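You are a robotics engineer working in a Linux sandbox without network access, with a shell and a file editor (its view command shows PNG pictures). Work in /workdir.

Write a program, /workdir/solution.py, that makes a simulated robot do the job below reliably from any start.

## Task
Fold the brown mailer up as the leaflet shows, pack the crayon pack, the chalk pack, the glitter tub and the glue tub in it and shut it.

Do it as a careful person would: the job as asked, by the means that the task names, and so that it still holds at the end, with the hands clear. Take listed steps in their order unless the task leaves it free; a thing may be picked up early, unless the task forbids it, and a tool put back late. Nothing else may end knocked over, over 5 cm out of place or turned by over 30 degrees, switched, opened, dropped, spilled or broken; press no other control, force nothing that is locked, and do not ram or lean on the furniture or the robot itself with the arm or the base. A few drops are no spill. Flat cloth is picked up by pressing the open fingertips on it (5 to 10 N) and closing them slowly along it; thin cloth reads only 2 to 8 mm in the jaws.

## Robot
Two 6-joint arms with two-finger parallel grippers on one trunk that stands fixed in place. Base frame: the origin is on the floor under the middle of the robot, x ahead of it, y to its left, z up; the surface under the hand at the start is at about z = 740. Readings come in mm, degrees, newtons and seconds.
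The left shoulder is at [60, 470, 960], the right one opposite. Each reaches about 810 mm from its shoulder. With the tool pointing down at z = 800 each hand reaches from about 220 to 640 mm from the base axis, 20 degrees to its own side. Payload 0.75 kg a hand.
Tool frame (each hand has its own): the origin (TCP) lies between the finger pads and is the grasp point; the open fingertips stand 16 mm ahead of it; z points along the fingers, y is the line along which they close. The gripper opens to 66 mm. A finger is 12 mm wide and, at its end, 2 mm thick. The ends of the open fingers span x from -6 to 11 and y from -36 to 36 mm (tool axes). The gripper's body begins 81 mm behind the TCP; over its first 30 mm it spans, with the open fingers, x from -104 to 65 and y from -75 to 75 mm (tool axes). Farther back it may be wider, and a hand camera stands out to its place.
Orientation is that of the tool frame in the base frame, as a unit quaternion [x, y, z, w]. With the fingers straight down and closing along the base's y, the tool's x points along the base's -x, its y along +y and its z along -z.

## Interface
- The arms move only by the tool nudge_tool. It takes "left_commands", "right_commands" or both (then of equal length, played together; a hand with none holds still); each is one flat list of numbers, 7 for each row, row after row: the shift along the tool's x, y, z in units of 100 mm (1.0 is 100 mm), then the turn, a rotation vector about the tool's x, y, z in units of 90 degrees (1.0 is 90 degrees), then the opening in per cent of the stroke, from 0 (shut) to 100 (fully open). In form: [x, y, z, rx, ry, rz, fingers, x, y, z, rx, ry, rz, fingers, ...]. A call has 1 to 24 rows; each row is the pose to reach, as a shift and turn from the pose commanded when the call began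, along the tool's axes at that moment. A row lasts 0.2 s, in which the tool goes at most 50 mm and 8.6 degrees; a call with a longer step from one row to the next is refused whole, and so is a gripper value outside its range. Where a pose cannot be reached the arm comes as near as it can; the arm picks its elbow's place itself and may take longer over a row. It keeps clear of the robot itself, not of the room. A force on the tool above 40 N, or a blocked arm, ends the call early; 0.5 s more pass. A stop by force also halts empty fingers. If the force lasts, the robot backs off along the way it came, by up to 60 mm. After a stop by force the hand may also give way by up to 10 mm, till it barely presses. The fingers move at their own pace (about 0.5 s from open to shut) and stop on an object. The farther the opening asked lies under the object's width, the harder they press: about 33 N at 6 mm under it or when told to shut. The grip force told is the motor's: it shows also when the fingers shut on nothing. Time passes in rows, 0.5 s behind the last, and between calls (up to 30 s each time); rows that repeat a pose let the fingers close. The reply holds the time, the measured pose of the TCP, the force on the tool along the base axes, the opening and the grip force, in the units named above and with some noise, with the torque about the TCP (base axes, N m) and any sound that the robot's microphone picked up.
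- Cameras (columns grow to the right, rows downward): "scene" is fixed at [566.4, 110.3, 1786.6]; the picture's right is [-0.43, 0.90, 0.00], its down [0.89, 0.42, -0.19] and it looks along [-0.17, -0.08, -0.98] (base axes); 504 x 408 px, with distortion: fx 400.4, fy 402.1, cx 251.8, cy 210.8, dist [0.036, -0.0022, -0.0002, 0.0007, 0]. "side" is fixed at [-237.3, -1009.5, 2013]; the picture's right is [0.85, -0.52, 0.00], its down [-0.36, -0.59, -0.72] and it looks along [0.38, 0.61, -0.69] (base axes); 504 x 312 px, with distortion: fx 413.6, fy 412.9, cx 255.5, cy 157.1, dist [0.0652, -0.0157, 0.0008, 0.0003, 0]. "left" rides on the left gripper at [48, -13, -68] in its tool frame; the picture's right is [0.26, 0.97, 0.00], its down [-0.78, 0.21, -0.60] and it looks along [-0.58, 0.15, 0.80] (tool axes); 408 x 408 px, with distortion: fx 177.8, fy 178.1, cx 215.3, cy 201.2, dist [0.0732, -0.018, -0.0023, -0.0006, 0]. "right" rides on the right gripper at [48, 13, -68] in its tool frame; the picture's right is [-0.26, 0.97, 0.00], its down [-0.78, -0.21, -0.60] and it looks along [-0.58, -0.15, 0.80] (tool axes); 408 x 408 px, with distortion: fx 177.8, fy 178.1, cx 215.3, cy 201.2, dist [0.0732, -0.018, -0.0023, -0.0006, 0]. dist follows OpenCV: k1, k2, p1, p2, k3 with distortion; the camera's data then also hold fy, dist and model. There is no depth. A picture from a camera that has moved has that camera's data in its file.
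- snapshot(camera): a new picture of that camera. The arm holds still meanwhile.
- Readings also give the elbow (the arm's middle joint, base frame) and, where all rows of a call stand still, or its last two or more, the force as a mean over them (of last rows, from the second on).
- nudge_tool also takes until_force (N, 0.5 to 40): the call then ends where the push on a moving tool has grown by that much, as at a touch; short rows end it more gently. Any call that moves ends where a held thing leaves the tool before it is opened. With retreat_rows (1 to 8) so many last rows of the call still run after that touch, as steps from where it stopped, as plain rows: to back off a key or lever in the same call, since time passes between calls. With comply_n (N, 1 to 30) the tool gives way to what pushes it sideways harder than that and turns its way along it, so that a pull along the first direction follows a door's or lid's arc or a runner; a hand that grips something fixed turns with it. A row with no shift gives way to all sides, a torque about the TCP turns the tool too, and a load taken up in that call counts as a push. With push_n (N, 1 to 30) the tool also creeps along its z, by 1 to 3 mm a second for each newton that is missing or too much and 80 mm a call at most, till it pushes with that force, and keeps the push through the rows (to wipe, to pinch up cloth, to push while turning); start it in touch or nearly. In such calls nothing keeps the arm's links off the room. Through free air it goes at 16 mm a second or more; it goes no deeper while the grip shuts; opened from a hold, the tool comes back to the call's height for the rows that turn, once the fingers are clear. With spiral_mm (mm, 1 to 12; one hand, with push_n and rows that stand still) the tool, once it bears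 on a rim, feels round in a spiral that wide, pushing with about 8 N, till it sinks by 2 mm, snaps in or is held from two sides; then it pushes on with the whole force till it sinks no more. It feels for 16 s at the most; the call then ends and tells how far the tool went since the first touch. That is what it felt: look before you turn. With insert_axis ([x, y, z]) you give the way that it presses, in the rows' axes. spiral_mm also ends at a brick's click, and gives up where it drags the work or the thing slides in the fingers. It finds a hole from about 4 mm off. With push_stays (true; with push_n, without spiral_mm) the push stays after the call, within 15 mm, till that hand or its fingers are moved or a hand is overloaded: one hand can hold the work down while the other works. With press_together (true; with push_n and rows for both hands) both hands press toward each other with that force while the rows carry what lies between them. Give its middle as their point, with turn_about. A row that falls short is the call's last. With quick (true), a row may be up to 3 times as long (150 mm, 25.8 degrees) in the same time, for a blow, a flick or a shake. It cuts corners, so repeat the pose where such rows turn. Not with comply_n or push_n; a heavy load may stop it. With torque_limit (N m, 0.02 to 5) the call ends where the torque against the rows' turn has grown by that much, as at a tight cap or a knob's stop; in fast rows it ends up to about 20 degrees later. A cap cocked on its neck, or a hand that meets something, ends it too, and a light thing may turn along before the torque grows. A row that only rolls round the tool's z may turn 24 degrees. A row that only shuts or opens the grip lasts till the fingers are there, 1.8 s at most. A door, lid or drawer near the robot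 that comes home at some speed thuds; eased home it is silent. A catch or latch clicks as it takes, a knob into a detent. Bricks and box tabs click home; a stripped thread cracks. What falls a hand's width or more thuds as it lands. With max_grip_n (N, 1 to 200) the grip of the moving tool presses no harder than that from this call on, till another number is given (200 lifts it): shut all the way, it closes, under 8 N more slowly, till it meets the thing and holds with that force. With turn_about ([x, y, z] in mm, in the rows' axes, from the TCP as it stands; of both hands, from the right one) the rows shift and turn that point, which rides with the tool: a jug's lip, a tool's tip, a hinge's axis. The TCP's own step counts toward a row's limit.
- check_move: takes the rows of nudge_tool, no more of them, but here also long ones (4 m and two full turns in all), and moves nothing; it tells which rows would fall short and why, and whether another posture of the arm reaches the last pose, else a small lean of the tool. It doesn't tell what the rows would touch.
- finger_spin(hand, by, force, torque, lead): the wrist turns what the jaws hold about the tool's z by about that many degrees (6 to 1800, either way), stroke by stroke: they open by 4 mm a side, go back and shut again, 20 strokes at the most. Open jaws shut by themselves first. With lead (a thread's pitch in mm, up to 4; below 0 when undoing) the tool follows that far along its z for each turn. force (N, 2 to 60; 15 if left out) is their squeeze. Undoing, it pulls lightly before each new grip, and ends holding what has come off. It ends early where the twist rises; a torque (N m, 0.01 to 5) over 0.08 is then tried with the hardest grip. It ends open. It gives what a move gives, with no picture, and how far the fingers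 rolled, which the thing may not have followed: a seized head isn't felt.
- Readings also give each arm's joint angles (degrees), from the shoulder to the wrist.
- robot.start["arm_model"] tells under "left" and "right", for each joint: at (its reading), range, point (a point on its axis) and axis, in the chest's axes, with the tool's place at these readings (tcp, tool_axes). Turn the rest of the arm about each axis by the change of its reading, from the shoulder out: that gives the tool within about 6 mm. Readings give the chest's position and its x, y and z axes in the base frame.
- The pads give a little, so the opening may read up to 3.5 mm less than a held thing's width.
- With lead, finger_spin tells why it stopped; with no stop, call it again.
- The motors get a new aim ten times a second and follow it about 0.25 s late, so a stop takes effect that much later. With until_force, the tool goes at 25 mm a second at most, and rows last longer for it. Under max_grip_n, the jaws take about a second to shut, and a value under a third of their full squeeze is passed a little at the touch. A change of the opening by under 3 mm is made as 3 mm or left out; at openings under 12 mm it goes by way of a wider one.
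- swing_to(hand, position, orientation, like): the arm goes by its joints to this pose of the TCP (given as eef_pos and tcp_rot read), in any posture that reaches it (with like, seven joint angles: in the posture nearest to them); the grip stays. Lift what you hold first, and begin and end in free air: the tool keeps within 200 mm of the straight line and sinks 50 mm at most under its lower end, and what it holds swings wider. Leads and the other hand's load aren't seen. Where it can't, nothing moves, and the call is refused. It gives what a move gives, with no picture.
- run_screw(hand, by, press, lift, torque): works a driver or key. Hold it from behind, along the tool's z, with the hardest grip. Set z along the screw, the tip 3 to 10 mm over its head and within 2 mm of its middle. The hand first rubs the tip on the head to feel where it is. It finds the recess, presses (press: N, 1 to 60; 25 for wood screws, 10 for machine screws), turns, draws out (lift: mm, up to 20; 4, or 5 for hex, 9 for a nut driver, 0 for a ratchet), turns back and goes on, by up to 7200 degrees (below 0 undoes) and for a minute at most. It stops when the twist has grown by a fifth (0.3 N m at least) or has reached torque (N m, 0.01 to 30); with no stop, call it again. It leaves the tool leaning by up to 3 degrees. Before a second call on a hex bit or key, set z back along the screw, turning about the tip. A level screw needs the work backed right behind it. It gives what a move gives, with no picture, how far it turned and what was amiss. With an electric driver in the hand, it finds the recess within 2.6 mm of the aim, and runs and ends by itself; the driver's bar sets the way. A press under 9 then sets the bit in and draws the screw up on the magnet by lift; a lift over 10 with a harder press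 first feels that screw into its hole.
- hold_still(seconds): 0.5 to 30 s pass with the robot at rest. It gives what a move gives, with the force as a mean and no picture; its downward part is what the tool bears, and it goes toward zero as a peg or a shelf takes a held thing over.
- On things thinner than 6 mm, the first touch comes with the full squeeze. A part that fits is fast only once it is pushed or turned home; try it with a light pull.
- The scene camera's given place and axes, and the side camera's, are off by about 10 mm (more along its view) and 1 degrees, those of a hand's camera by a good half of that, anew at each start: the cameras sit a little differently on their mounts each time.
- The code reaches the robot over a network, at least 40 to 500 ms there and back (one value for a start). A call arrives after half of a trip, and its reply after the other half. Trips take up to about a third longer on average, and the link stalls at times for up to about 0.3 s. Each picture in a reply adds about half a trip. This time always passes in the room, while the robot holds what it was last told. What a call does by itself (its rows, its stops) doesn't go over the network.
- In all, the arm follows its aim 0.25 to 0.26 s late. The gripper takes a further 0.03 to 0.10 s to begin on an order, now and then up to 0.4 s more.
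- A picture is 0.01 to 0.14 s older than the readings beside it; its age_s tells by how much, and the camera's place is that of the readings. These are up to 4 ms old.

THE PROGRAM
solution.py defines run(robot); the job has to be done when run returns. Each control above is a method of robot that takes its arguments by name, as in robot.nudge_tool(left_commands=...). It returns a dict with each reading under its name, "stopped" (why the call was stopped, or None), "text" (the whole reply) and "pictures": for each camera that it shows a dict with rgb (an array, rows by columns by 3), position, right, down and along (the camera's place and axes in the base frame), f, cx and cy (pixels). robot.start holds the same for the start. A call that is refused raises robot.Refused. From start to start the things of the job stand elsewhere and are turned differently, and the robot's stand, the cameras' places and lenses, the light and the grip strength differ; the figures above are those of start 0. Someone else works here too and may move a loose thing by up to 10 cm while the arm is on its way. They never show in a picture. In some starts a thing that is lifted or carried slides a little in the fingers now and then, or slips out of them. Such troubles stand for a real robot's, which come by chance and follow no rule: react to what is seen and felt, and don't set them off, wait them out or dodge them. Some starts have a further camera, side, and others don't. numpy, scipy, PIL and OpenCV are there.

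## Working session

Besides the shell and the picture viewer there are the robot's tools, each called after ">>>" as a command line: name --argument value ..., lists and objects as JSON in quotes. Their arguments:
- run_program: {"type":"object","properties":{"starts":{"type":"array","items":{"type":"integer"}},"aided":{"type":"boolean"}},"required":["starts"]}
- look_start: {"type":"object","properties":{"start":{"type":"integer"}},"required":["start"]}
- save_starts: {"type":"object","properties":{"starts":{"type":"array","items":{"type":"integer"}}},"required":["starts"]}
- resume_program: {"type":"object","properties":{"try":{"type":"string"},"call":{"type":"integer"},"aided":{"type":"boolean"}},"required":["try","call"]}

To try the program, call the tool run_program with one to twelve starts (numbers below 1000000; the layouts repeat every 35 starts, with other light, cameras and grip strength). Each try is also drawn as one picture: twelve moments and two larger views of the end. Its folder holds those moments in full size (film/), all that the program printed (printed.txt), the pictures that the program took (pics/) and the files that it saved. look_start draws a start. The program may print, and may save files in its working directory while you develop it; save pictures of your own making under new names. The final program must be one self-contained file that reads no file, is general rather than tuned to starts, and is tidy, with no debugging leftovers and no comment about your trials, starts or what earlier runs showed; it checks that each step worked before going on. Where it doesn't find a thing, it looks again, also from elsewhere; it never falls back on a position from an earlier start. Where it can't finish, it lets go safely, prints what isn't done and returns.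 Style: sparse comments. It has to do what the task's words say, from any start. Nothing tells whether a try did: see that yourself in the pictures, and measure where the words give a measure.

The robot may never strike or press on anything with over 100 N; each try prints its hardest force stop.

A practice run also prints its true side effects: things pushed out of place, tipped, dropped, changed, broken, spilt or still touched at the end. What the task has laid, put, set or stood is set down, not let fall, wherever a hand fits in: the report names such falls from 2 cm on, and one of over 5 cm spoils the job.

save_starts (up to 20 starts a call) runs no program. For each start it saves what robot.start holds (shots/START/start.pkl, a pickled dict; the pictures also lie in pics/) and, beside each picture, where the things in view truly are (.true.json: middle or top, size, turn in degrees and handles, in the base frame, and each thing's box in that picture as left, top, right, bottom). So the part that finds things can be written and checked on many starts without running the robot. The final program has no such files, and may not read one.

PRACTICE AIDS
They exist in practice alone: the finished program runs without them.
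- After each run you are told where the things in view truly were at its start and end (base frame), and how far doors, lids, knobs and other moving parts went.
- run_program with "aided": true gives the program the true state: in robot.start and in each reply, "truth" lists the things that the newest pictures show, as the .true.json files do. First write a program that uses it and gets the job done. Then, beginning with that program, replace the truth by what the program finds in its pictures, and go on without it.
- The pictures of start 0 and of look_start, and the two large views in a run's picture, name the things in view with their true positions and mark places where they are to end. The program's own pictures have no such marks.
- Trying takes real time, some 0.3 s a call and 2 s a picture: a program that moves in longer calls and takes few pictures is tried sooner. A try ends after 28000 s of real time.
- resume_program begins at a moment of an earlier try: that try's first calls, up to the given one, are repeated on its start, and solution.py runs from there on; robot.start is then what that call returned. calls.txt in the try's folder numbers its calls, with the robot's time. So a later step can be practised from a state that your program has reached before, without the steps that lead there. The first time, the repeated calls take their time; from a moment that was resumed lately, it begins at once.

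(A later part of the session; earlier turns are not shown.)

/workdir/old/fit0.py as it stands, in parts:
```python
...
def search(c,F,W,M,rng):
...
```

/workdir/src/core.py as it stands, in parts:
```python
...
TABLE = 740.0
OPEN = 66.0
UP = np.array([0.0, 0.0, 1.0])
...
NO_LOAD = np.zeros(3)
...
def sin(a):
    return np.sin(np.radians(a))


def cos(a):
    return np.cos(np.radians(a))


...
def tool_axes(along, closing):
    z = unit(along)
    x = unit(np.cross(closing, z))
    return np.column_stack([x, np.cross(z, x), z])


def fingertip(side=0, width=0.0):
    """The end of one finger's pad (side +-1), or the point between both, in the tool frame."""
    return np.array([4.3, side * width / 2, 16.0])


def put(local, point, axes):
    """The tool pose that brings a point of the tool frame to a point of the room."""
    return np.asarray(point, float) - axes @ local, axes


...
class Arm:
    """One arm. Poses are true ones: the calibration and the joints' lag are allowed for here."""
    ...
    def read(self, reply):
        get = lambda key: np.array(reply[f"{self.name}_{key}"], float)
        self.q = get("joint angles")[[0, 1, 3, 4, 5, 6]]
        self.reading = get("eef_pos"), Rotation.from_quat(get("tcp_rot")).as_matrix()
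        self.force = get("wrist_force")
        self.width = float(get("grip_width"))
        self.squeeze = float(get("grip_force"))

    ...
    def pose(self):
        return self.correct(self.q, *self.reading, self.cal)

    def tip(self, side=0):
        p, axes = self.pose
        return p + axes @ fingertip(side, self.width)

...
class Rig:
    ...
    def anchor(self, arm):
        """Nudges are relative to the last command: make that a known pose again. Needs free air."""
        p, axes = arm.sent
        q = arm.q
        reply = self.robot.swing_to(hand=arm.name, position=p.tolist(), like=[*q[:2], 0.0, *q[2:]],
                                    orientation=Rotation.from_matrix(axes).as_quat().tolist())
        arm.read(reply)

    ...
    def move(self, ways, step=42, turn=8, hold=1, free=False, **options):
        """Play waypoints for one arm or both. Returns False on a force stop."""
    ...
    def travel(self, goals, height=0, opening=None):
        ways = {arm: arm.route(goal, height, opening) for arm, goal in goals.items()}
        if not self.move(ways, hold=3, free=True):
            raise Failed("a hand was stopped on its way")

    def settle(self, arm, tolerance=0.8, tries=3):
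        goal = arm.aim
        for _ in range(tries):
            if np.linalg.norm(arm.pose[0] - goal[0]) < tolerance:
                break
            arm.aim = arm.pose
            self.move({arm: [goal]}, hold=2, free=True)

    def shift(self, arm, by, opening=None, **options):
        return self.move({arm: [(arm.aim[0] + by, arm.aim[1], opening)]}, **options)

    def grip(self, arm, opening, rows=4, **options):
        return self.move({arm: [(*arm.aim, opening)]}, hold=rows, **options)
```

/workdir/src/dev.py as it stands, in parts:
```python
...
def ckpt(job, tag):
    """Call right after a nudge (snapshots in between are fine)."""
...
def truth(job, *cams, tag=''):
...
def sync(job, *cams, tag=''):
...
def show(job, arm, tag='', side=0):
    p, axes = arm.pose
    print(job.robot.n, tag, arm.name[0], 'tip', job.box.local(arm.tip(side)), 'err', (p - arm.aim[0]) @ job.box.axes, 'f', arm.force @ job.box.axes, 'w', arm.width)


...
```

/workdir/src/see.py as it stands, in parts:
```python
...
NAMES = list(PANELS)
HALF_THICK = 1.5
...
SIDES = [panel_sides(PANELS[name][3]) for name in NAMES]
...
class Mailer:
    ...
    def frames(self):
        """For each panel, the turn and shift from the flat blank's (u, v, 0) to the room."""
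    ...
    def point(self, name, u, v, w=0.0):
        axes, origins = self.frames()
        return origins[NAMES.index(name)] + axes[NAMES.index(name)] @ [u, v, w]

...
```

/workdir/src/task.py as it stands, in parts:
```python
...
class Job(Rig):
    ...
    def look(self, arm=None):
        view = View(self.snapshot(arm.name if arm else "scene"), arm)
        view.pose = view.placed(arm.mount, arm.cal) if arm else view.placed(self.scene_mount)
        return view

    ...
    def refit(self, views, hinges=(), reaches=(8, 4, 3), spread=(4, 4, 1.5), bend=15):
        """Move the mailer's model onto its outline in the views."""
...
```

```bash
cd /workdir && cat exp.py && cat src/dev.py && cat mk.sh && cat tmp/chk.py
```

```text
class Section:
    """The upright plane across a crease. Angles rise from the table outside the crease and go on over it."""

    def __init__(self, box, u, v, out, flip=None):
        self.origin, self.out = box(u, v, HALF_THICK), box.axes @ [*out, 0]
        self.flip = flip or (1 if np.cross(self.out, UP) @ (self.origin - [60, 470, 0]) < 0 else -1)

    def way(self, angle):
        return self.out * cos(angle) + UP * sin(angle)

    def at(self, *links):
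        return self.origin + sum(length * self.way(angle) for length, angle in zip(links[::2], links[1::2]))

    def push(self, down, inward=0):
        return -down * UP - inward * self.out

    def hand(self, point, angle, width=0, finger=0, load=NO_LOAD):
        """The hand pointing back along an angle, with its inner (+1) or outer (-1) fingertip at a point."""
        axes = tool_axes(-self.way(angle), self.way(angle + 90) * self.flip)
        return (*put(fingertip(finger * self.flip, width), point, axes), width, load)



def slot_pose(m, s, lean, w):
    along = -UP * cos(lean) - m.u * sin(lean)
    axes = tool_axes(along, m.v)
    if axes[2, 0] > 0: axes = tool_axes(along, -m.v)
    return put(np.array([8.0, 0, 16.5]), m(95 * s, 0, w), axes)


def carry(job, A, x, y, yaw):
    b = job.box
    places = lambda b: [Mailer(b.x + (x - b.x) * t, b.y + (y - b.y) * t, b.yaw + (yaw - b.yaw) * t, b.angles) for t in np.linspace(0, 1, 7)]
    room, s, lean = max((A.room([slot_pose(m, s, lean, 2) for m in places(b)]), s, lean) for s in (1, -1) for lean in (20, -20))
    job.travel({A: slot_pose(b, s, lean, 70)}, TABLE + 130, OPEN)
    print('carry', room, s, lean, job.refit([job.look(A)], spread=(6, 6, 2), reaches=(12, 8, 5, 3))[::2]); b = job.box
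    job.move({A: [slot_pose(b, s, lean, 8)]}, step=14, hold=2, free=True); job.settle(A)
    job.move({A: [(*slot_pose(b, s, lean, 0.5), OPEN, -4 * UP)]}, step=3, hold=1)
    job.grip(A, 20, rows=7, max_grip_n=8)
    job.move({A: [(*slot_pose(m, s, lean, 1.5), None, NO_LOAD) for m in places(b)]}, step=20, turn=6, hold=2); w = A.width
    job.grip(A, 46, rows=3, max_grip_n=200); job.shift(A, UP * 70)
    sync(job, 'left', 'scene', tag='carried w %.1f' % w)


def prise(job, A, where, length, grip, tilt, gap=2.5):
    s = Section(job.box, *where)
    inside = 66 - gap - length
    hand = lambda d, w, t, width, load=NO_LOAD: s.hand(s.at(-d, 0, w, 90), 88 + t, width, 1, load)
    job.travel({A: hand(inside, 80, 0, 66)[:2]}, TABLE + 110, OPEN)
    print(job.refit([job.look(A)], spread=(6, 6, 2), reaches=(14, 8, 5, 3))[::2])
    s = Section(job.box, *where)
    down = 11 + 0.95 * grip
    load = s.push(down, 0.32 * down)
    job.move({A: [hand(inside, 7, 0, 66)]}, step=14, hold=2, free=True); job.settle(A)
    job.move({A: [hand(inside, 1.5, 0, 66), hand(inside, 1.5, 0, 66, s.push(down, 0.2 * down))]}, step=3, hold=1)
    job.grip(A, 42, rows=6, max_grip_n=grip)
    w = A.width
    inside = -(A.tip(s.flip) - s.origin) @ s.out
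    show(job, A, 'closed %.1f' % inside, s.flip)
    job.move({A: [(*hand(inside, 1.5, t, w)[:2], 42, load) for t in np.linspace(0, tilt, 8)[1:]]}, step=4, turn=4, hold=0); show(job, A, 'tilt', s.flip)
    truth(job, A.name)
    job.move({A: [(*hand(inside, 1.5, tilt - 10, w)[:2], 66, s.push(8)), hand(inside, 1.5, 25, 66), hand(inside, 8, 15, 66), hand(inside, 70, 0, 66)]}, step=12, turn=6, hold=1, max_grip_n=200)


def scoop(job, A, where, angle, length):
    s = Section(job.box, *where)
    depth = length * sin(angle) - 3.5
    low = lambda d, w: s.hand(s.at(length * cos(angle) - d, 0, w, 90), 44, 30, -1)
    job.travel({A: low(-10, 10)[:2]}, TABLE + 90, 30); job.settle(A)
    job.move({A: [low(-6, 0.5), low(depth, 0.5)]}, step=6, hold=1)
    r = length - 1.4 * depth - 2
    job.move({A: [(*s.hand(s.at(r, angle + 8), 44, 12)[:2], 12), s.hand(s.at(r, 40), 44, 0)]}, step=3, hold=3, max_grip_n=200)
    return s, r


def swing(s, r, a0, a1, stiffness):
    way = []
    for a in np.linspace(a0, a1, int(abs(a1 - a0) / 7) + 2):
        down = stiffness * np.interp(a, (40, 65, 90, 180), (0.2, 0.35, 1, 1))
        way.append(s.hand(s.at(r, a), a + 3, 0, 0, s.push(down, 0.28 * down)))
    return way


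def preset(job, A, name, where, length, k):
    prise(job, A, where, length, 5 + 750 * k, 50)
    sync(job, 'left', 'scene', tag='set')
    s, r = scoop(job, A, where, job.box.angles[name], length)
    job.move({A: swing(s, r, 42, 142, 1100 * k)}, hold=0); show(job, A, 'r %.0f' % r); truth(job, A.name)
    on = lambda a, t, width, rr=r: s.hand(s.at(rr, a, 1.5, a - 90), t, width, -1, s.push(1000 * k * (0.4 * a + 9) / rr * -cos(a), 2))
    job.move({A: [on(146, 140, 12), on(150, 125, 18), on(155, 105, 36), on(160, 92, 45)]}, step=4, turn=6, hold=0); show(job, A, 'opened', -s.flip); truth(job, A.name)
    job.move({A: [on(a, 92, 45) for a in (168, 176)]}, step=3, hold=2); show(job, A, 'pressed', -s.flip); truth(job, A.name)
    job.move({A: [s.hand(s.at(r, 150), 92, 66, -1), s.hand(s.at(r + 8, 115), 92, 66, -1), s.hand(s.at(75, 85), 92, 66, -1)]}, step=14, hold=1)
    sync(job, 'left', 'scene', tag='set')


def experiment(job, tag):
    L, R = job.arms
    job.anchor(L)
    sync(job)
    carry(job, L, 310, 330, -62)
    for s in (1, -1):
        preset(job, L, ('wing', s), (92 * s, 198, (s, 0)), 52.3, 0.0066)
    ckpt(job, 'wings')
    carry(job, L, 360, 300, -17)
    preset(job, L, 'tuck', (0, 244.3, (0, 1)), 54.4, 0.0104)
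    ckpt(job, 'tuck')


# ================================================================ DEV
import pickle, glob, os, time, traceback
np.set_printoptions(precision=1, suppress=True, linewidth=170)
SHORT = lambda k: ''.join(w[0] for w in k[13:].split())


class Spy:
    def __init__(s, robot):
        s.robot, s.start, s.Refused, s.n, s.last = robot, robot.start, robot.Refused, 0, robot.start
        s.truth = {t['name']: t for t in robot.start.get('truth', [])}
        s.fresh = set(s.truth); s.log = []

    def __getattr__(s, name):
        def call(**kw):
            r = getattr(s.robot, name)(**kw)
            s.n += 1
            if 'left_eef_pos' in r: s.last = r
            if name == 'snapshot':
                s.truth.update({t['name']: t for t in r.get('truth', [])}); s.fresh |= {t['name'] for t in r.get('truth', [])}
            else: s.fresh = set()
            if r.get('stopped'): print('STOP', s.n, r['stopped'][:110])
            for line in r['text'].split('\n'):
                if not line.startswith(('clock', 'left_', 'right_', 'chest', 'left joints', 'right joints', 'taken', 'stopped in', 'stops so far', 'every row')):
                    print('  TXT', s.n, line[:200])
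            return r
        return call


def freeze(x):
    if isinstance(x, Mailer): return ('Mailer', x.x, x.y, x.yaw, x.angles)
    return x


def thaw(x):
    if isinstance(x, tuple) and len(x) and isinstance(x[0], str) and x[0] == 'Mailer': return Mailer(*x[1:])
    return x


def ckpt(job, tag):
    """Call right after a nudge (snapshots in between are fine)."""
    spy = job.robot
    job.nudge(left_commands=[0] * 6 + [float(job.left.opening * 100 / OPEN)])
    st = dict(job={k: freeze(v) for k, v in vars(job).items() if k not in ('robot', 'left', 'right', 'arms')},
              arms=[dict(vars(a)) for a in job.arms], n=spy.n, tag=tag, start=spy.start if spy.n0 == 0 else spy.first, truth=spy.truth)
    pickle.dump(st, open('ck_%09.2f_%d.pkl' % (spy.last['clock'], sum(spy.last['left_eef_pos'])), 'wb'))
    print('CKPT', tag, 'call', spy.n, 't %.0f' % spy.last['clock'])


def restore(robot):
    spy = Spy(robot); spy.n0 = 0
    job = Job(spy)
    if robot.start['clock'] < 1: return job, None
    near = lambda f: abs(float(os.path.basename(f).split('_')[1]) - robot.start['clock'])
    files = [f for f in sorted(glob.glob('/workdir/runs/*/ck_*.pkl'))[::-1] if near(f) < 3]
    sts = [pickle.load(open(f, 'rb')) for f in files]
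    gap = lambda st: sum(np.abs(d['reading'][0] - a.reading[0]).sum() for d, a in zip(st['arms'], job.arms))
    st = min(sts, key=gap)
    print('resumed', st['tag'], 'gap %.1f' % gap(st))
    vars(job).update({k: thaw(v) for k, v in st['job'].items()})
    for a, d in zip(job.arms, st['arms']):
        vars(a).update(d); a.read(robot.start)
        if 'load' not in d: a.opening *= 0.66
    spy.n = spy.n0 = st['n']; spy.first = spy.start = st['start']; spy.truth = {**st['truth'], **spy.truth}
    return job, st['tag']


def truth(job, *cams, tag=''):
    spy = job.robot
    for c in cams or ('scene',): job.look(getattr(job, c, None))
    if not spy.truth: return
    t = spy.truth['brown mailer']
    print(spy.n, tag, ' '.join(SHORT(k) + '=%.0f' % v['now'] for k, v in spy.truth.items() if k in spy.fresh and 'now' in v and abs(v['now']) > 0.5),
          '|', t['centre'], t['yaw'], t['tilt'])


def sync(job, *cams, tag=''):
    truth(job, *cams, tag=tag)
    T = job.robot.truth; t = T['brown mailer']
    angles = dict(job.box.angles)
    for k in NAMES[1:]:
        side, n = ('', k) if isinstance(k, str) else ('right ' if k[1] > 0 else 'left ', k[0])
        full = 'brown mailer ' + side + {'front': 'front wall', 'back': 'back wall', 'tuck': 'tuck flap', 'outer': 'outer wall', 'top': 'wall top', 'inner': 'inner wall', 'wing': 'lid wing'}.get(n, n)
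        if full in job.robot.fresh: angles[k] = T[full]['now']
    off = getattr(job, 'off', (2, 2, 0.3))
    job.box = Mailer(t['centre'][0] + off[0], t['centre'][1] + off[1], t['yaw'] + off[2], angles)


def show(job, arm, tag='', side=0):
    p, axes = arm.pose
    print(job.robot.n, tag, arm.name[0], 'tip', job.box.local(arm.tip(side)), 'err', (p - arm.aim[0]) @ job.box.axes, 'f', arm.force @ job.box.axes, 'w', arm.width)


LOG = []
_look = Job.look
def logged_look(job, arm=None):
    view = _look(job, arm)
    spy = job.robot
    LOG.append(dict(n=spy.n, cam=arm.name if arm else 'scene', picture=view.picture, pose=view.pose, box=freeze(job.box),
                    truth={k: spy.truth[k] for k in spy.fresh}, arms=[(a.pose, a.width) for a in job.arms]))
    return view
Job.look = logged_look


MOVES = []
_move = Rig.move
def logged_move(job, ways, **kw):
    ok = _move(job, ways, **kw)
    r = job.robot.last
    for a in ways:
        MOVES.append(dict(n=job.robot.n, arm=a.name, ok=ok, sent=a.sent, reading=a.reading, q=a.q, f=a.force, t=r[a.name + '_wrist_torque'], aim=a.aim, pose=a.pose))
    return ok
Rig.move = logged_move


def run(robot):
    job, tag = restore(robot)
    try:
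        experiment(job, tag)
    except Exception:
        print(traceback.format_exc()[-900:])
    pickle.dump(LOG, open('log.pkl', 'wb')); pickle.dump(MOVES, open('moves.pkl', 'wb'))
#!/bin/bash
# mk.sh exp.py : dev build
cd /workdir; cat src/core.py src/see.py src/task.py src/dev.py ${1:-exp.py} > solution.py; python3 -c "import ast;ast.parse(open('/workdir/solution.py').read())"
import pickle
exec(open('solution.py').read())
L=Arm('left',pickle.load(open('shots/0/start.pkl','rb')))
for b,where in ((Mailer(310,330,-62),(92,198,(1,0))),(Mailer(310,330,-62),(-92,198,(-1,0))),(Mailer(360,300,-17),(0,244.3,(0,1)))):
    s=Section(b,*where); print(s.flip,[round(L.room([s.hand(s.at(r,t),a)])) for r,t,a in ((62,5,44),(35,90,93),(35,142,145))])
```

```bash
cd /workdir && cat src/see.py && cat src/task.py && cat old/exp_031.py
```

```text
# ---------------------------------------------------------------- the mailer's shape

def mirrored(half):
    return half + [(-u, v) for u, v in half[::-1]]


def cut_panels():
    """name: (parent, a point on the crease, the flat panel's way out from it, convex outline)"""
    tuck = [(86.3, 244.3), (86.3, 279), (81, 292.5), (67, 298.7)]
    panels = {
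        "floor": (None, (0, 0), (0, 1), mirrored([(103.3, -62.5), (103.3, 62.5)])),
        "front": ("floor", (0, -61.5), (0, -1), mirrored([(100, -124), (100, -61.5)])),
        "back": ("floor", (0, 61.5), (0, 1), mirrored([(100, 61.5), (100, 124.6)])),
        "lid": ("back", (0, 124.6), (0, 1), mirrored([(92, 124.6), (92, 244.3)])),
        "tuck": ("lid", (0, 244.3), (0, 1), mirrored(tuck)),
    }
    ear = [(100, 65), (155.5, 65), (155.5, 106), (131, 119.7), (100, 122)]
    wing = [(92, 126.5), (103, 130), (115, 136.5), (133, 158), (144.3, 178), (144.3, 217.3), (92, 235.3)]
    for s in (1, -1):
        for name, parent, u, outline in (
                ("outer", "floor", 103.3, [(103.3, -62.7), (166.3, -62.7), (166.3, 62.7), (103.3, 62.7)]),
                ("top", ("outer", s), 166.3, [(166.3, -58.5), (173.1, -58.4), (173.1, 58.4), (166.3, 58.5)]),
                ("inner", ("top", s), 173.1, [(173.1, -58.4), (232.3, -55.8), (232.3, 55.8), (173.1, 58.4)]),
                ("front ear", "front", 100, [(a, -b) for a, b in ear[::-1]]),
                ("back ear", "back", 100, ear),
                ("wing", "lid", 92, wing)):
            panels[name, s] = parent, (s * u, 0), (s, 0), [(s * a, b) for a, b in outline[::s]]
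    return panels


PANELS = cut_panels()
NAMES = list(PANELS)
HALF_THICK = 1.5


def panel_sides(outline):
    a = np.array(outline, float)
    along = np.roll(a, -1, 0) - a
    length = np.linalg.norm(along, axis=1)
    along /= length[:, None]
    return a, along, np.column_stack([along[:, 1], -along[:, 0]]), length


SIDES = [panel_sides(PANELS[name][3]) for name in NAMES]


def edge_samples(spacing=6):
    """Rows of panel, u, v, outward u, outward v, and whether the edge is a slot's."""
    rows = []
    for index, (name, sides) in enumerate(zip(NAMES, SIDES)):
        for corner, along, out, length in zip(*sides):
            n = int((length - 3) / spacing)
            for t in (np.arange(n) + 0.5) / max(n, 1) * (length - 3) + 1.5:
                u, v = corner + along * t
                notch = name == "front" and abs(u) < 13 and v < -120
                tab = abs(u) > 232 and 20 < abs(v) < 46
                if not notch and not tab:
                    rows.append((index, u, v, *out, 0))
    rows += [(0, s * u, t * v, s * d, 0, 1) for s in (1, -1) for t in (1, -1)
             for u, d in ((92.7, 1), (97.3, -1)) for v in (24, 30, 36, 42)]
    return np.array(rows)


SAMPLES = edge_samples()


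class Mailer:
    def __init__(self, x, y, yaw, angles=None):
        self.x, self.y, self.yaw = x, y, yaw
        self.angles = dict(angles or dict.fromkeys(NAMES, 0.0))
        self.axes = rot(UP, yaw)
        self.u, self.v = self.axes[:, 0], self.axes[:, 1]

    def __call__(self, u, v, w=0.0):
        return np.array([self.x, self.y, TABLE]) + self.axes @ [u, v, w]

    def local(self, point):
        return (np.asarray(point) - self(0, 0)) @ self.axes

    def changed(self, delta, hinges=()):
        angles = dict(self.angles)
        for name, change in zip(hinges, delta[3:]):
            angles[name] += change
        return Mailer(self.x + delta[0], self.y + delta[1], self.yaw + delta[2], angles)

    def frames(self):
        """For each panel, the turn and shift from the flat blank's (u, v, 0) to the room."""
        out = {None: (self.axes, self(0, 0, HALF_THICK))}
        for name, (parent, (u, v), (du, dv), _) in PANELS.items():
            axes, origin = out[parent]
            fold, pivot = spin(np.array([dv, -du, 0]) * self.angles[name]), np.array([u, v, 0.0])
            out[name] = axes @ fold, origin + axes @ (pivot - fold @ pivot)
        return np.array([out[n][0] for n in NAMES]), np.array([out[n][1] for n in NAMES])

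    def point(self, name, u, v, w=0.0):
        axes, origins = self.frames()
        return origins[NAMES.index(name)] + axes[NAMES.index(name)] @ [u, v, w]

    def hits(self, eye, points):
        """How far along each ray (1 at its point) each panel is met; inf where it is missed."""
        out = []
        for axes, origin, (corner, _, normal, _) in zip(*self.frames(), SIDES):
            start, ray = (eye - origin) @ axes, (points - eye) @ axes
            t = -start[2] / np.where(np.abs(ray[:, 2]) < 1e-6, 1e-6, ray[:, 2])
            spot = start[:2] + t[:, None] * ray[:, :2]
            inside = (spot @ normal.T - (corner * normal).sum(1) < 0.5).all(1)
            out.append(np.where(inside & (t > 0), t, np.inf))
        return np.array(out).T


# ---------------------------------------------------------------- pictures

def sample(image, pixels):
    return map_coordinates(image, [pixels[..., 1], pixels[..., 0]], order=1, mode="nearest")


def dot(a, b):
    return (a * b).sum(-1)


class View:
    def __init__(self, picture, arm=None):
        self.picture, self.arm, self.rgb = picture, arm, picture["rgb"]
        self.given = np.array(picture["position"]), np.column_stack([picture[k] for k in ("right", "down", "along")])
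        if arm:
            self.q, self.tool = arm.q.copy(), arm.reading
        smooth = cv2.GaussianBlur(self.rgb.astype(np.float32), (0, 0), 0.7)
        self.warmth = np.log((smooth[..., 0] + 8) / (smooth[..., 2] + 8))
        self.light = smooth.mean(2)
        self.pose = self.given

    def placed(self, mount, cal=None):
        """The camera's true pose, for an error of its mount and a calibration of its arm."""
        p, axes = self.given
        if not self.arm:
            return p + mount[:3], spin(mount[3:]) @ axes
        tool = self.tool[1]
        return self.arm.correct(self.q, p + tool @ mount[:3], spin(tool @ mount[3:]) @ axes, cal)

    def project(self, points, pose=None):
        p, axes = pose or self.pose
        local = (points - p) @ axes
        depth = np.maximum(local[..., 2], 1e-3)
        x, y = np.clip(local[..., 0] / depth, -2, 2), np.clip(local[..., 1] / depth, -2, 2)
        c = self.picture
        k1, k2, p1, p2 = c.get("dist", np.zeros(4))[:4]
        r2 = np.minimum(x * x + y * y, 3.5)
        k = 1 + k1 * r2 + k2 * r2 * r2
        return np.stack([c["f"] * (x * k + 2 * p1 * x * y + p2 * (r2 + 2 * x * x)) + c["cx"],
                         c.get("fy", c["f"]) * (y * k + 2 * p2 * x * y + p1 * (r2 + 2 * y * y)) + c["cy"]], -1)

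    def holds(self, pixels, border=3):
        return ((pixels > border) & (pixels < np.array(self.rgb.shape[1::-1]) - 1 - border)).all(-1)

    def from_above(self, image, corner, size, scale, height):
        """An image resampled on a level plane; rows run along x and columns along y."""
        x, y = np.meshgrid(*(c + scale * np.arange(n) for c, n in zip(corner, size)), indexing="ij")
        pixels = self.project(np.stack([x, y, np.full_like(x, height)], -1)).astype(np.float32)
        return cv2.remap(image, pixels[..., 0], pixels[..., 1], cv2.INTER_LINEAR)

    def card_or_table(self):
        """+1 for card, -1 for the bare table and 0 for anything dark."""
        bright = self.light > 0.38 * np.percentile(self.light, 90)
        counts, edges = np.histogram(self.warmth[bright], 24, (-0.35, 0.25))
        table = edges[np.convolve(counts, [1, 2, 1], "same").argmax()]
        return (np.clip((self.warmth - table - 0.27) / 0.12, -1, 1) * bright).astype(np.float32)


def peaks(strength, offsets, floor):
    """For each row, the place of the highest peak to a fraction of a step, and whether it counts."""
    rows, best = np.arange(len(strength)), strength.argmax(1)
    top = strength[rows, best]
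    near = (best[:, None] + np.arange(-3, 4)).clip(0, len(offsets) - 1)
    weight = np.maximum(strength[rows[:, None], near] - 0.5 * top[:, None], 0) + 1e-9
    return dot(weight, offsets[near]) / weight.sum(1), (top > floor) & (best > 0) & (best < len(offsets) - 1)


def image_normals(view, pose, points, tangents):
    pixels = view.project(points, pose)
    along = view.project(points + 0.2 * tangents, pose) - pixels
    return pixels, along[:, ::-1] * [-1, 1] / (np.linalg.norm(along, axis=1, keepdims=True) + 1e-9)


class Outline:
    """The card's edges against the table or the room, as found near where a view should show them."""

    def __init__(self, view, mailer, reach):
        eye = view.pose[0]
        index = SAMPLES[:, 0].astype(int)
        axes, origins = (a[index] for a in mailer.frames())
        local = np.column_stack([SAMPLES[:, 1:3], np.zeros(len(index))])
        middle = origins + np.einsum("nij,nj->ni", axes, local)
        out, face = np.einsum("nij,nj->ni", axes[:, :, :2], SAMPLES[:, 3:5]), axes[:, :, 2]
        tangent, distance = np.cross(face, out), np.linalg.norm(middle - eye, axis=1)
        across = np.cross(tangent, middle - eye)
        across *= (np.sign(dot(across, out)) / np.linalg.norm(across, axis=1))[:, None]
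        local[:, 2] = np.where(dot(across, face) > 0, 1, -1) * np.where(dot(face, eye - middle) * dot(across, face) > 0, 1.5, 0.8)
        points = middle + face * local[:, 2:]
        pixels, normals = image_normals(view, view.pose, points, tangent)
        normals *= np.sign(dot(normals, view.project(points + across) - pixels))[:, None]
        beside = mailer.hits(eye, points + across * (0.8 + 2.5 * distance / view.picture["f"])[:, None])
        slot = SAMPLES[:, 5] > 0
        beside[slot, 0] = np.inf
        self.expected = (np.isinf(beside).all(1) & view.holds(pixels) & (dot(across, out) > 0.12)
                         & ~(slot & (distance > 2 * view.picture["f"])))
        offsets = np.arange(-reach - 3, reach + 3.1, 0.5)
        line = pixels[self.expected, None] + normals[self.expected, None] * offsets[:, None]
        warmth, light = sample(view.warmth, line), sample(view.light, line)
        clear = (light[:, 12:] > np.maximum(0.7 * light[:, :-12], 40)) & (warmth[:, :-12] - warmth[:, 12:] > 0.16)
        strength = (warmth[:, 4:-8] - warmth[:, 8:-4]) * cv2.dilate(clear.astype(np.uint8), np.ones((1, 5)))
        found, good = peaks(strength * (1 - 0.3 * (offsets[6:-6] / reach) ** 2), offsets[6:-6], 0.08)
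        keep = np.flatnonzero(self.expected)[good]
        self.view, self.index, self.local, self.normals = view, index[keep], local[keep], normals[keep]
        self.pixels = pixels[keep] + self.normals * found[good, None]

    def misfit(self, frames, pose):
        points = frames[1][self.index] + np.einsum("nij,nj->ni", frames[0][self.index], self.local)
        return dot(self.view.project(points, pose) - self.pixels, self.normals)


def adjust(misfit, x, spread, scale, rounds=3, noise=0.7):
    """Robust least squares with a prior about zero. Returns the parameters and their deviations."""
    for _ in range(rounds):
        error = misfit(x)
        slope = np.column_stack([(misfit(x + 0.02 * e) - error) / 0.02 for e in np.eye(len(x))])
        weight = 1 / (1 + (error / scale) ** 2) / noise ** 2
        normal = slope.T @ (slope * weight[:, None]) + np.diag(spread ** -2.0)
        x = x - np.linalg.solve(normal, slope.T @ (weight * error) + x / spread ** 2)
    return x, np.sqrt(np.diag(np.linalg.inv(normal)))


def match_blank(view, yaws, middle, reach, scale=4.0):
    """The flat blank's best place in a view, and the share of its pattern that agrees."""
    half = 100
    steps = half + int(reach / scale)
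    corner = np.array(middle[:2]) - steps * scale
    seen = view.from_above(view.card_or_table(), corner, (2 * steps + 1,) * 2, scale, TABLE + 3)
    best = -1, None
    for yaw in yaws:
        shape = np.zeros((2 * half + 1,) * 2, np.uint8)
        for corners, *_ in SIDES:
            spots = corners @ rot(UP, yaw)[:2, :2].T / scale + half
            cv2.fillConvexPoly(shape, np.round(spots[:, ::-1] * 16).astype(np.int32), 1, shift=4)
        ring = np.ones((11, 11))
        pattern = cv2.erode(shape, ring) * -0.6 + 2.0 * shape - cv2.dilate(shape, ring)
        score = cv2.matchTemplate(seen, pattern.astype(np.float32), cv2.TM_CCORR) / np.abs(pattern).sum()
        i, j = np.unravel_index(score.argmax(), score.shape)
        if score[i, j] > best[0]:
            best = score[i, j], Mailer(*(corner + scale * (np.array([i, j]) + half)), yaw)
    return best[::-1]


def finger_edges(width):
    """Points and directions along the fingers' outlines, in the tool frame."""
    points, tangents = [], []
    for a, b, n in (((16.5, 17.9, -20), (9.7, 3.2, 13.8), 14), ((7.5, 0.05, 16.3), (1, 0.05, 15.8), 5),
                    ((-1.66, 0.34, 12.95), (-23, 6.3, -45), 16)):
        points.append(np.linspace(a, b, n) + [0, width / 2, 0])
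        tangents.append(np.tile(unit(np.subtract(b, a)), (n, 1)))
    points, tangents = np.vstack(points), np.vstack(tangents)
    return np.vstack([points, points * [1, -1, 1]]), np.vstack([tangents, tangents * [-1, 1, -1]])


def find_mount(views, width):
    """How a hand camera sits on its gripper, from the open fingers in its pictures."""
    view, light = views[0], np.mean([v.light for v in views], 0)
    (p, axes), (eye, look) = view.tool, view.given
    pose = lambda m: (axes.T @ (eye - p) + m[:3], spin(m[3:]) @ axes.T @ look)
    points, tangents = finger_edges(width)
    normals = image_normals(view, pose(np.zeros(6)), points, tangents)[1]
    shifts = np.stack(np.meshgrid(*[np.arange(-20, 20.1, 2)] * 3), -1).reshape(-1, 1, 3)
    pixels = view.project(points - shifts, pose(np.zeros(6)))
    contrast = np.clip(sample(light, pixels + 3 * normals) - sample(light, pixels - 3 * normals), -50, 50)
    inside = view.holds(pixels)
    mount = np.r_[shifts[(dot(contrast, inside) / (inside.sum(1) + 15)).argmax(), 0], 0, 0, 0]
    for reach in (10, 6, 3):
        pixels, normals = image_normals(view, pose(mount), points, tangents)
        offsets = np.arange(-reach - 1, reach + 1.1, 0.5)
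        profile = sample(light, pixels[:, None] + normals[:, None] * offsets[:, None])
        found, good = peaks(profile[:, 4:] - profile[:, :-4], offsets[2:-2], 12)
        good &= view.holds(pixels)
        misfit = lambda m: (dot(view.project(points, pose(m)) - pixels, normals) - found)[good]
        mount = adjust(misfit, mount, np.array([7, 7, 7, 0.5, 0.5, 0.5]), reach / 4, noise=0.4)[0]
    if (np.abs(misfit(mount)) < 1).sum() < 35:
        raise Failed("a hand camera does not show its fingers")
    return mount


ARM_SPREAD = np.array([1, 1, 1, 2.5, 2.5, 3.5, 4, 4, 2, 0.4, 0.4, 0.1])
SCENE_SPREAD = np.array([10, 10, 15, 1, 1, 1.0])


def calibrate(arms, scene, views, blank):
    """Fit both arms' errors, the scene camera's and the blank's place to pictures of the flat blank."""
    for arm in arms:
        arm.mount = find_mount([v for v in views if v.arm is arm], arm.width)
    mounts = {arm: arm.mount for arm in arms}
    spread = np.r_[40, 40, 5, SCENE_SPREAD, np.tile(np.r_[ARM_SPREAD, 0.3, 0.3, 0.3, 0.3, 0.3, 0.3], 2)]
    part = {arm: slice(9 + 18 * i, 27 + 18 * i) for i, arm in enumerate(arms)}

    def placed(view, x):
        if not view.arm:
            return view.placed(x[3:9])
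        return view.placed(mounts[view.arm] + x[part[view.arm]][12:], x[part[view.arm]][:12])

    def misfit(x):
        frames = blank.changed(x).frames()
        return np.concatenate([o.misfit(frames, placed(o.view, x)) for o in outlines])

    x, outlines = np.zeros(len(spread)), []
    for view in [scene] + views:
        view.pose = placed(view, x)
        outlines.append(lock_on(view, blank.changed(x)))
        x = adjust(misfit, x, spread, 6 if len(outlines) < 7 else 3, rounds=2)[0]
    for reach in (5, 3):
        for view in [scene] + views:
            view.pose = placed(view, x)
        outlines = [Outline(view, blank.changed(x), reach) for view in [scene] + views]
        x = adjust(misfit, x, spread, 0.7)[0]
    frames = blank.changed(x).frames()
    for arm in arms:
        agree = [(np.abs(o.misfit(frames, placed(o.view, x))) < 1).sum() for o in outlines if o.view.arm is arm]
        if sum(n > 40 for n in agree) < 3:
            raise Failed(f"the {arm.name} hand's pictures do not agree on the blank")
        arm.cal, arm.mount = x[part[arm]][:12], mounts[arm] + x[part[arm]][12:]
    return x[3:9], blank.changed(x)


def lock_on(view, blank):
    """The flat blank's edges in a view whose pose is only roughly known."""
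    found = match_blank(view, blank.yaw + np.arange(-9, 10, 3), blank(0, 0), 60)[0]
    back = blank.axes @ found.axes.T
    p, axes = blank(0, 0) + back @ (view.pose[0] - found(0, 0)), back @ view.pose[1]
    pose = lambda m: (p + m[:3], spin(m[3:]) @ axes)
    m, frames = np.zeros(6), blank.frames()
    for reach in (10, 7, 5, 3):
        view.pose = pose(m)
        outline = Outline(view, blank, reach)
        m = adjust(lambda m: outline.misfit(frames, pose(m)), m, np.array([10, 10, 10, 2.5, 2.5, 2.5]), reach / 4)[0]
    return outline


# ---------------------------------------------------------------- the job

CLEAR = 1010.0


class Job(Rig):
    def __init__(self, robot):
        super().__init__(robot)
        self.box = None
        self.scene_mount = np.zeros(6)

    def park(self, *arms, height=CLEAR):
        self.travel({arm: (np.array([250, -600.0 * arm.sign, CLEAR]), DOWN) for arm in arms}, height, OPEN)

    def look(self, arm=None):
        view = View(self.snapshot(arm.name if arm else "scene"), arm)
        view.pose = view.placed(arm.mount, arm.cal) if arm else view.placed(self.scene_mount)
        return view

    def survey_poses(self, arm, blank):
        """Hand poses of many orientations, each where its camera shows the most of the blank."""
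        start = View(self.robot.start["pictures"][arm.name])
        p, axes = Arm(arm.name, self.robot.start).reading
        eye, look = axes.T @ (start.given[0] - p), axes.T @ start.given[1]
        edges = blank(0, 0) + SAMPLES[:, 1:3] @ blank.axes.T[:2]
        for twist, outward, sideways, height in ((0, 5, 0, 170), (-55, 30, 20, 110), (-105, 15, -10, 120),
                                                 (0, 40, -15, 90), (55, 10, -25, 110), (105, 30, 10, 120)):
            best = 0, None
            for x in range(290, 521, 38):
                for y in np.arange(-300, 201, 50) + blank.y:
                    p = np.array([x, y, TABLE + height])
                    axes = rot(UP, heading(p - arm.shoulder)) @ spin([sideways, -outward, 0]) @ rot(UP, twist) @ DOWN
                    if arm.solve(p, axes, 8) is None or (p - 120 * axes[:, 2])[0] < 250:
                        continue
                    pose = p + axes @ eye, axes @ look
                    seen = start.holds(start.project(edges, pose), 40) & ((edges - pose[0]) @ pose[1][:, 2] > 0)
                    score = seen @ (1 / np.linalg.norm(edges - pose[0], axis=1))
                    if score > best[0]:
                        best = score, (p, axes)
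            if best[1]:
                yield best[1]

    def survey(self):
        for arm in self.arms:
            self.anchor(arm)
        self.park(*self.arms)
        scene = self.look()
        blank, score = match_blank(scene, np.arange(-180, 180, 4), (350, 150), 400)
        if score < 0.5:
            raise Failed("the flat mailer is not to be seen")
        views = {arm: [] for arm in self.arms}
        for arm in self.arms:
            for pose in list(self.survey_poses(arm, blank)):
                self.travel({arm: pose}, TABLE + 120)
                views[arm].append(self.look(arm))
            self.park(arm, height=0)
        self.scene_mount, self.box = calibrate(self.arms, scene, [v for p in zip(*views.values()) for v in p], blank)
        for arm in self.arms:
            arm.aim = arm.pose

    def refit(self, views, hinges=(), reaches=(8, 4, 3), spread=(4, 4, 1.5), bend=15):
        """Move the mailer's model onto its outline in the views."""
        x = np.zeros(3 + len(hinges))
        for reach in reaches:
            outlines = [Outline(view, self.box.changed(x, hinges), reach) for view in views]

            def misfit(x):
                frames = self.box.changed(x, hinges).frames()
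                return np.concatenate([o.misfit(frames, o.view.pose) for o in outlines])

            x, deviation = adjust(misfit, x, np.r_[spread, [bend] * len(hinges)], reach / 4)
        self.box = self.box.changed(x, hinges)
        return x, deviation, (np.abs(misfit(x)) < 1).sum(), sum(o.expected.sum() for o in outlines)
class Section:
    """The upright plane across a crease. Angles rise from the table outside the crease and go on over it."""

    def __init__(self, box, u, v, out, flip=None):
        self.origin, self.out = box(u, v, HALF_THICK), box.axes @ [*out, 0]
        self.flip = flip or (1 if np.cross(self.out, UP) @ (self.origin - [60, 470, 0]) < 0 else -1)

    def way(self, angle):
        return self.out * cos(angle) + UP * sin(angle)

    def at(self, *links):
        return self.origin + sum(length * self.way(angle) for length, angle in zip(links[::2], links[1::2]))

    def hand(self, point, angle, width=0, finger=0, load=NO_LOAD):
        """The hand pointing back along an angle, with its inner (+1) or outer (-1) fingertip at a point."""
        axes = tool_axes(-self.way(angle), self.way(angle + 90) * self.flip)
        return (*put(fingertip(finger * self.flip, width), point, axes), width, load)


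def prise(job, A, where, length, grip, press, tilt, gap=2.5):
    s = Section(job.box, *where)
    inside = 66 - gap - length
    hand = lambda d, w, t, width, load=NO_LOAD: s.hand(s.at(-d, 0, w, 90), 88.2 + t, width, 1, load)
    job.travel({A: hand(inside, 80, 0, 66)[:2]}, TABLE + 110, OPEN)
    print(job.refit([job.look(A)], spread=(6, 6, 2), reaches=(14, 8, 5, 3))[::2])
    s = Section(job.box, *where)
    job.move({A: [hand(inside, 7, 0, 66)]}, step=12, hold=2, free=True); job.settle(A)
    job.move({A: [hand(inside, 1.5, 0, 66), hand(inside, 1.5, 0, 66, -press * UP)]}, step=3, hold=1)
    job.grip(A, 46, rows=6, max_grip_n=grip)
    w = A.width
    inside = -(A.tip(s.flip) - s.origin) @ s.out
    show(job, A, 'closed %.1f' % inside, s.flip)
    job.move({A: [(*hand(inside, 1.5, t, w)[:2], 46, -press * UP) for t in np.linspace(0, tilt, 8)[1:]]}, step=4, turn=4, hold=0); show(job, A, 'tilt', s.flip)
    truth(job, A.name)
    job.move({A: [(*hand(inside, 1.5, tilt - 8, w)[:2], w, NO_LOAD), hand(inside, 4.5, 20, 66), hand(inside, 8, 5, 66), hand(inside, 50, 0, 66)]}, step=8, turn=6, hold=1, max_grip_n=200)


def scoop(job, A, where, angle, length):
    s = Section(job.box, *where)
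    depth = length * sin(angle) - 3.5
    low = lambda d, w: s.hand(s.at(length * cos(angle) - d, 0, w, 90), 44, 30, -1)
    job.travel({A: low(-10, 10)[:2]}, TABLE + 90, 30); job.settle(A)
    job.move({A: [low(-6, 0.5), low(depth, 0.5)]}, step=6, hold=1); show(job, A, 'under', -s.flip)
    r = length - 1.4 * depth - 2
    job.move({A: [(*s.hand(s.at(r, angle + 8), 44, 12)[:2], 12), s.hand(s.at(r, 40), 44, 0)]}, step=3, hold=3, max_grip_n=200); show(job, A, 'gripped')
    return s, r


def front(job, L):
    where = (45, -61.5, (0, -1))
    s, r = scoop(job, L, where, job.box.angles['front'], 62.5); truth(job, 'left', tag='r %.0f' % r)
    swing = lambda r, a0, a1, press=4: [s.hand(s.at(r, a), a + 3, 0, 0, -press * UP) for a in np.linspace(a0, a1, 8)]
    job.move({L: swing(r, 42, 78)}, hold=0); truth(job, 'left')
    job.move({L: swing(r, 75, 42, 0) + [s.hand(s.at(r, 40), 44, 18), s.hand(s.at(r, 40), 44, 18), s.hand(s.at(24, 40), 44, 18), s.hand(s.at(24, 40), 44, 0)]}, step=6, hold=3); show(job, L, 'regrip'); truth(job, 'left')
    job.move({L: swing(24, 42, 90, 5)}, hold=0); show(job, L); truth(job, 'left')
    job.move({L: swing(24, 90, 135, 7)}, hold=1); show(job, L); truth(job, 'left')
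    job.move({L: swing(24, 135, 75, 0) + [s.hand(s.at(24, 72), 75, 24), s.hand(s.at(28, 72), 75, 24), s.hand(s.at(85, 72), 80, 30)]}, step=10, hold=1)


def experiment(job, tag):
    L, R = job.arms
    job.anchor(L)
    sync(job)
    prise(job, L, (0, -61.5, (0, -1)), 51.5, 10, 22, 40, gap=5)
    sync(job, 'left', 'scene', tag='set'); ckpt(job, 'front prised')
    front(job, L)
    sync(job, 'left', 'scene', tag='set'); ckpt(job, 'front up')
    prise(job, L, (0, 244.3, (0, 1)), 54.4, 9, 20, 46)
    sync(job, 'left', 'scene', tag='set'); ckpt(job, 'tuck prised')
```

```bash
cd /workdir && ls . tmp old | head -120 && ls runs | tail -5 && cat mont.py
```

```text
.:
dq.py
exp.py
lay.py
lay2.py
lib0.py
mk.sh
mont.py
old
pics
rect.py
runs
shots
solution.py
src
start0
t2.py
tmp
view.py

old:
arm.py
ba.py
exp018.py
exp_028.py
exp_030.py
exp_031.py
fing.py
fit0.py
lag.py
t1.py

tmp:
a.png
b.png
ba.pkl
chk.py
fit0.pkl
kp.py
m0.png
m1.png
m2.png
mosaic.png
tab.py
027_start27
028_start27
029_start27
030_start27
031_start27
import sys,glob,cv2,numpy as np,os
# mont.py run first last [scale] [cols] [camfilter]
a=sys.argv; run=sorted(glob.glob('runs/*'))[-1] if a[1]=='-' else glob.glob(f'runs/{a[1]}*')[0]
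lo,hi=int(a[2]),int(a[3]); sc=float(a[4]) if len(a)>4 else 1; cols=int(a[5]) if len(a)>5 else 4; flt=a[6].split(',') if len(a)>6 else None
ims=[]
for f in sorted(glob.glob(run+'/pics/*.png'),key=lambda f:int(os.path.basename(f).split('_')[0])):
    b=os.path.basename(f); n=int(b.split('_')[0])
    if lo<=n<=hi and (not flt or b[:-4].split('_')[1] in flt):
        i=cv2.imread(f); i=(255*(i/255.)**0.75).astype(np.uint8)
        c=np.zeros((408,504 if not flt or 'scene' in flt or 'side' in flt else 408,3),np.uint8); c[:i.shape[0],:i.shape[1]]=i
        c=cv2.resize(c,None,fx=sc,fy=sc,interpolation=cv2.INTER_CUBIC); cv2.putText(c,b[:-4],(3,16),0,0.55,(0,255,255),2); ims.append(c)
while len(ims)%cols: ims.append(ims[0]*0)
cv2.imwrite('tmp/a.png',np.vstack([np.hstack(ims[i:i+cols]) for i in range(0,len(ims),cols)]))
```

View /workdir/start0/pics/000_scene.png

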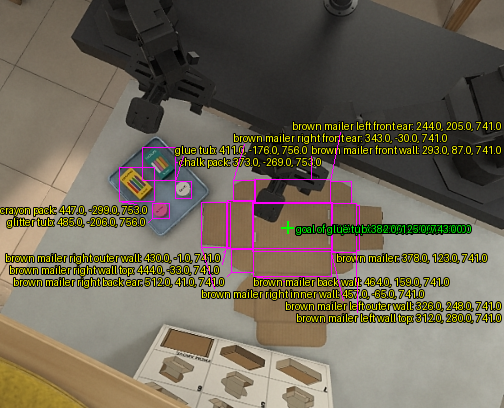

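```bash
cd /workdir && cp exp.py old/exp_wings.py && cat > src/prim.py <<'EOF'


class Section:
    """The upright plane across a crease. Angles rise from the table outside the crease and go on over it."""

    def __init__(self, box, u, v, out, flip=None):
        self.origin, self.out = box(u, v, HALF_THICK), box.axes @ [*out, 0]
        self.flip = flip or (1 if np.cross(self.out, UP) @ (self.origin - [60, 470, 0]) < 0 else -1)

    def way(self, angle):
        return self.out * cos(angle) + UP * sin(angle)

    def at(self, *links):
        return self.origin + sum(length * self.way(angle) for length, angle in zip(links[::2], links[1::2]))

    def push(self, down, inward=0):
        return -down * UP - inward * self.out

    def hand(self, point, angle, width=0, finger=0, load=NO_LOAD):
        """The hand pointing back along an angle, with its inner (+1) or outer (-1) fingertip at a point."""
        axes = tool_axes(-self.way(angle), self.way(angle + 90) * self.flip)
        return (*put(fingertip(finger * self.flip, width), point, axes), width, load)


def slot_pose(m, s, lean, w):
    along = -UP * cos(lean) - m.u * sin(lean)
    axes = tool_axes(along, m.v)
    if axes[2, 0] > 0: axes = tool_axes(along, -m.v)
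    return put(np.array([8.0, 0, 16.5]), m(95 * s, 0, w), axes)


def carry(job, A, x, y, yaw):
    b = job.box
    places = lambda b: [Mailer(b.x + (x - b.x) * t, b.y + (y - b.y) * t, b.yaw + (yaw - b.yaw) * t, b.angles) for t in np.linspace(0, 1, 7)]
    room, s, lean = max((A.room([slot_pose(m, s, lean, 2) for m in places(b)]), s, lean) for s in (1, -1) for lean in (20, -20))
    job.travel({A: slot_pose(b, s, lean, 70)}, TABLE + 130, OPEN)
    print('carry', room, s, lean, job.refit([job.look(A)], spread=(6, 6, 2), reaches=(12, 8, 5, 3))[::2]); b = job.box
    job.move({A: [slot_pose(b, s, lean, 8)]}, step=14, hold=2, free=True); job.settle(A)
    job.move({A: [(*slot_pose(b, s, lean, 0.5), OPEN, -4 * UP)]}, step=3, hold=1)
    job.grip(A, 20, rows=7, max_grip_n=8)
    job.move({A: [(*slot_pose(m, s, lean, 1.5), None, NO_LOAD) for m in places(b)]}, step=20, turn=6, hold=2); w = A.width
    job.grip(A, 46, rows=3, max_grip_n=200); job.shift(A, UP * 70)
    sync(job, 'left', 'scene', tag='carried w %.1f' % w)


def prise(job, A, where, length, grip, tilt, gap=2.5, flip=None):
    s = Section(job.box, *where, flip)
    inside = 66 - gap - length
    hand = lambda d, w, t, width, load=NO_LOAD: s.hand(s.at(-d, 0, w, 90), 88 + t, width, 1, load)
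    job.travel({A: hand(inside, 80, 0, 66)[:2]}, TABLE + 110, OPEN)
    print(job.refit([job.look(A)], spread=(6, 6, 2), reaches=(14, 8, 5, 3))[::2])
    s = Section(job.box, *where, flip)
    down = 11 + 0.95 * grip
    load = s.push(down, 0.32 * down)
    job.move({A: [hand(inside, 7, 0, 66)]}, step=14, hold=2, free=True); job.settle(A)
    job.move({A: [hand(inside, 1.5, 0, 66), hand(inside, 1.5, 0, 66, s.push(down, 0.2 * down))]}, step=3, hold=1)
    job.grip(A, 42, rows=6, max_grip_n=grip)
    w = A.width
    inside = -(A.tip(s.flip) - s.origin) @ s.out
    show(job, A, 'closed %.1f' % inside, s.flip); truth(job, A.name)
    for t0, t1 in ((0, tilt / 2), (tilt / 2, tilt)):
        job.move({A: [(*hand(inside, 1.5, t, w)[:2], 42, load) for t in np.linspace(t0, t1, 5)[1:]]}, step=4, turn=4, hold=0); show(job, A, 'tilt', s.flip)
        truth(job, A.name)
    job.move({A: [(*hand(inside, 1.5, tilt - 10, w)[:2], 66, s.push(8)), hand(inside, 1.5, 25, 66), hand(inside, 8, 15, 66), hand(inside, 70, 10, 66)]}, step=12, turn=6, hold=1, max_grip_n=200)


def scoop(job, A, where, angle, length):
    s = Section(job.box, *where)
    depth = length * sin(angle) - 3.5
    low = lambda d, w: s.hand(s.at(length * cos(angle) - d, 0, w, 90), 44, 30, -1)
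    job.travel({A: low(-10, 10)[:2]}, TABLE + 90, 30); job.settle(A)
    job.move({A: [low(-6, 0.5), low(depth, 0.5)]}, step=6, hold=1)
    r = length - 1.4 * depth - 2
    job.move({A: [(*s.hand(s.at(r, angle + 8), 44, 12)[:2], 12), s.hand(s.at(r, 40), 44, 0)]}, step=3, hold=3, max_grip_n=200)
    return s, r


def swing(s, r, a0, a1, stiffness):
    way = []
    for a in np.linspace(a0, a1, int(abs(a1 - a0) / 7) + 2):
        down = stiffness * np.interp(a, (40, 65, 90, 180), (0.2, 0.35, 1, 1))
        way.append(s.hand(s.at(r, a), a + 3, 0, 0, s.push(down, 0.28 * down)))
    return way
EOF
cat > mk.sh <<'EOF'
#!/bin/bash
# mk.sh exp.py : dev build
cd /workdir; cat src/core.py src/see.py src/task.py src/prim.py src/dev.py ${1:-exp.py} > solution.py; python3 -c "import ast;ast.parse(open('/workdir/solution.py').read())"
EOF
cat > exp.py <<'EOF'


def experiment(job, tag):
    L, R = job.arms
    job.anchor(L)
    sync(job)
    prise(job, L, (108, 61.5, (0, 1)), 60, 16, 56, gap=3.2)
    sync(job, 'left', 'scene', tag='set'); ckpt(job, 'back prised')
EOF
./mk.sh
cat > geo.py <<'EOF'
# dev: collision + station search.  exec(open('geo.py').read())
import pickle
exec(open('/workdir/solution.py').read())
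S0=pickle.load(open('/workdir/shots/0/start.pkl','rb'))
L=Arm('left',S0); R=Arm('right',S0)
def _box(x0,x1,y0,y1,z0,z1,d=7):
    g=np.stack(np.meshgrid(*[np.linspace(a,b,max(2,int(abs(b-a)/d)+1)) for a,b in ((x0,x1),(y0,y1),(z0,z1))],indexing='ij'),-1)
    m=np.ones(g.shape[:3],bool); m[1:-1,1:-1,1:-1]=False
    return g[m]
PARTS=dict(rail=_box(-28,28,-75,75,-110,-78),body=_box(-35,35,-30,30,-230,-110),d405=np.vstack([_box(-125,-60,-22,22,-150,-97),_box(-104,-28,-15,15,-125,-97)]),cam=_box(28,68,-25,25,-95,-68))
def finger(side,w,h0=0):
    P=[]
    for h in np.arange(h0,95,4.):
        hh=min(h,74); yi=0.1*hh; yo=np.interp(h,(0,36,56,76),(2.3,18,25,28))
        P.append(_box(-0.7-0.365*hh,9.3+0.2*hh,side*(w/2+yi),side*(w/2+yo),16-h,16-h,5))
    return np.vstack(P)
def card_dist(box,P):
    out={}
    for name,axes,origin,(corner,_,normal,_) in zip(NAMES,*box.frames(),SIDES):
        l=(P-origin)@axes
        d=np.maximum((l[:,:2]@normal.T-(corner*normal).sum(1)).max(1),0)
        out[name]=(np.hypot(d,np.maximum(np.abs(l[:,2])-2.5,0))).min()
    return out
def clear(box,pose,h0=None,thr=12):
    p,axes,w=pose[0],pose[1],(pose[2] if len(pose)>2 else 66)
    parts=dict(PARTS)
    if h0 is not None: parts.update({'f+':finger(1,w,h0),'f-':finger(-1,w,h0)})
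    s=[]
    for k,Q in parts.items():
        P=p+Q@axes.T
        if P[:,2].min()-TABLE<thr: s.append('%s/table %.0f'%(k,P[:,2].min()-TABLE))
        s+=['%s/%s %.0f'%(k,n if isinstance(n,str) else n[0]+'+-'[n[1]<0],d) for n,d in card_dist(box,P).items() if d<(thr if k[0]!='f' else 2)]
    return ', '.join(s)
def mk(x,y,yaw,**a):
    ang=dict.fromkeys(NAMES,0.)
    for k,v in a.items():
        k=k.replace('_',' ')
        if k in ang: ang[k]=v
        elif k[-1] in 'pm' and (k[:-1],1) in ang: ang[k[:-1],1 if k[-1]=='p' else -1]=v
        else: ang[k,1]=ang[k,-1]=v
    return Mailer(x,y,yaw,ang)
def stations(fn,xs=range(300,501,50),ys=(250,350,450),yaws=range(-180,180,20),arm=None):
    print('      '+' '.join('%4d'%a for a in yaws))
    for y in ys:
        for x in xs:
            r=[(arm or L).room(fn(mk(x,y,a))) for a in yaws]
            print(x,y,' '.join('%4d'%v if v>=0 else '   .' for v in r))
EOF
python3 - <<'EOF'
exec(open('geo.py').read())
for t in (0,30,56):
    b=mk(364,299,-17,back=t); s=Section(b,108,61.5,(0,1)); h=s.hand(s.at(-3,0,1.5,90),88+t,62,1); print(t,s.flip,L.room([h]),clear(b,h,8))
EOF
```

```text
0 -1 30.52233952382238 f+/table 9, f-/table 11
30 -1 28.15176050770458 f-/table 7
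56 -1 17.91838689030942 f-/table 3, f-/floor 0, f-/outer+ 0
```

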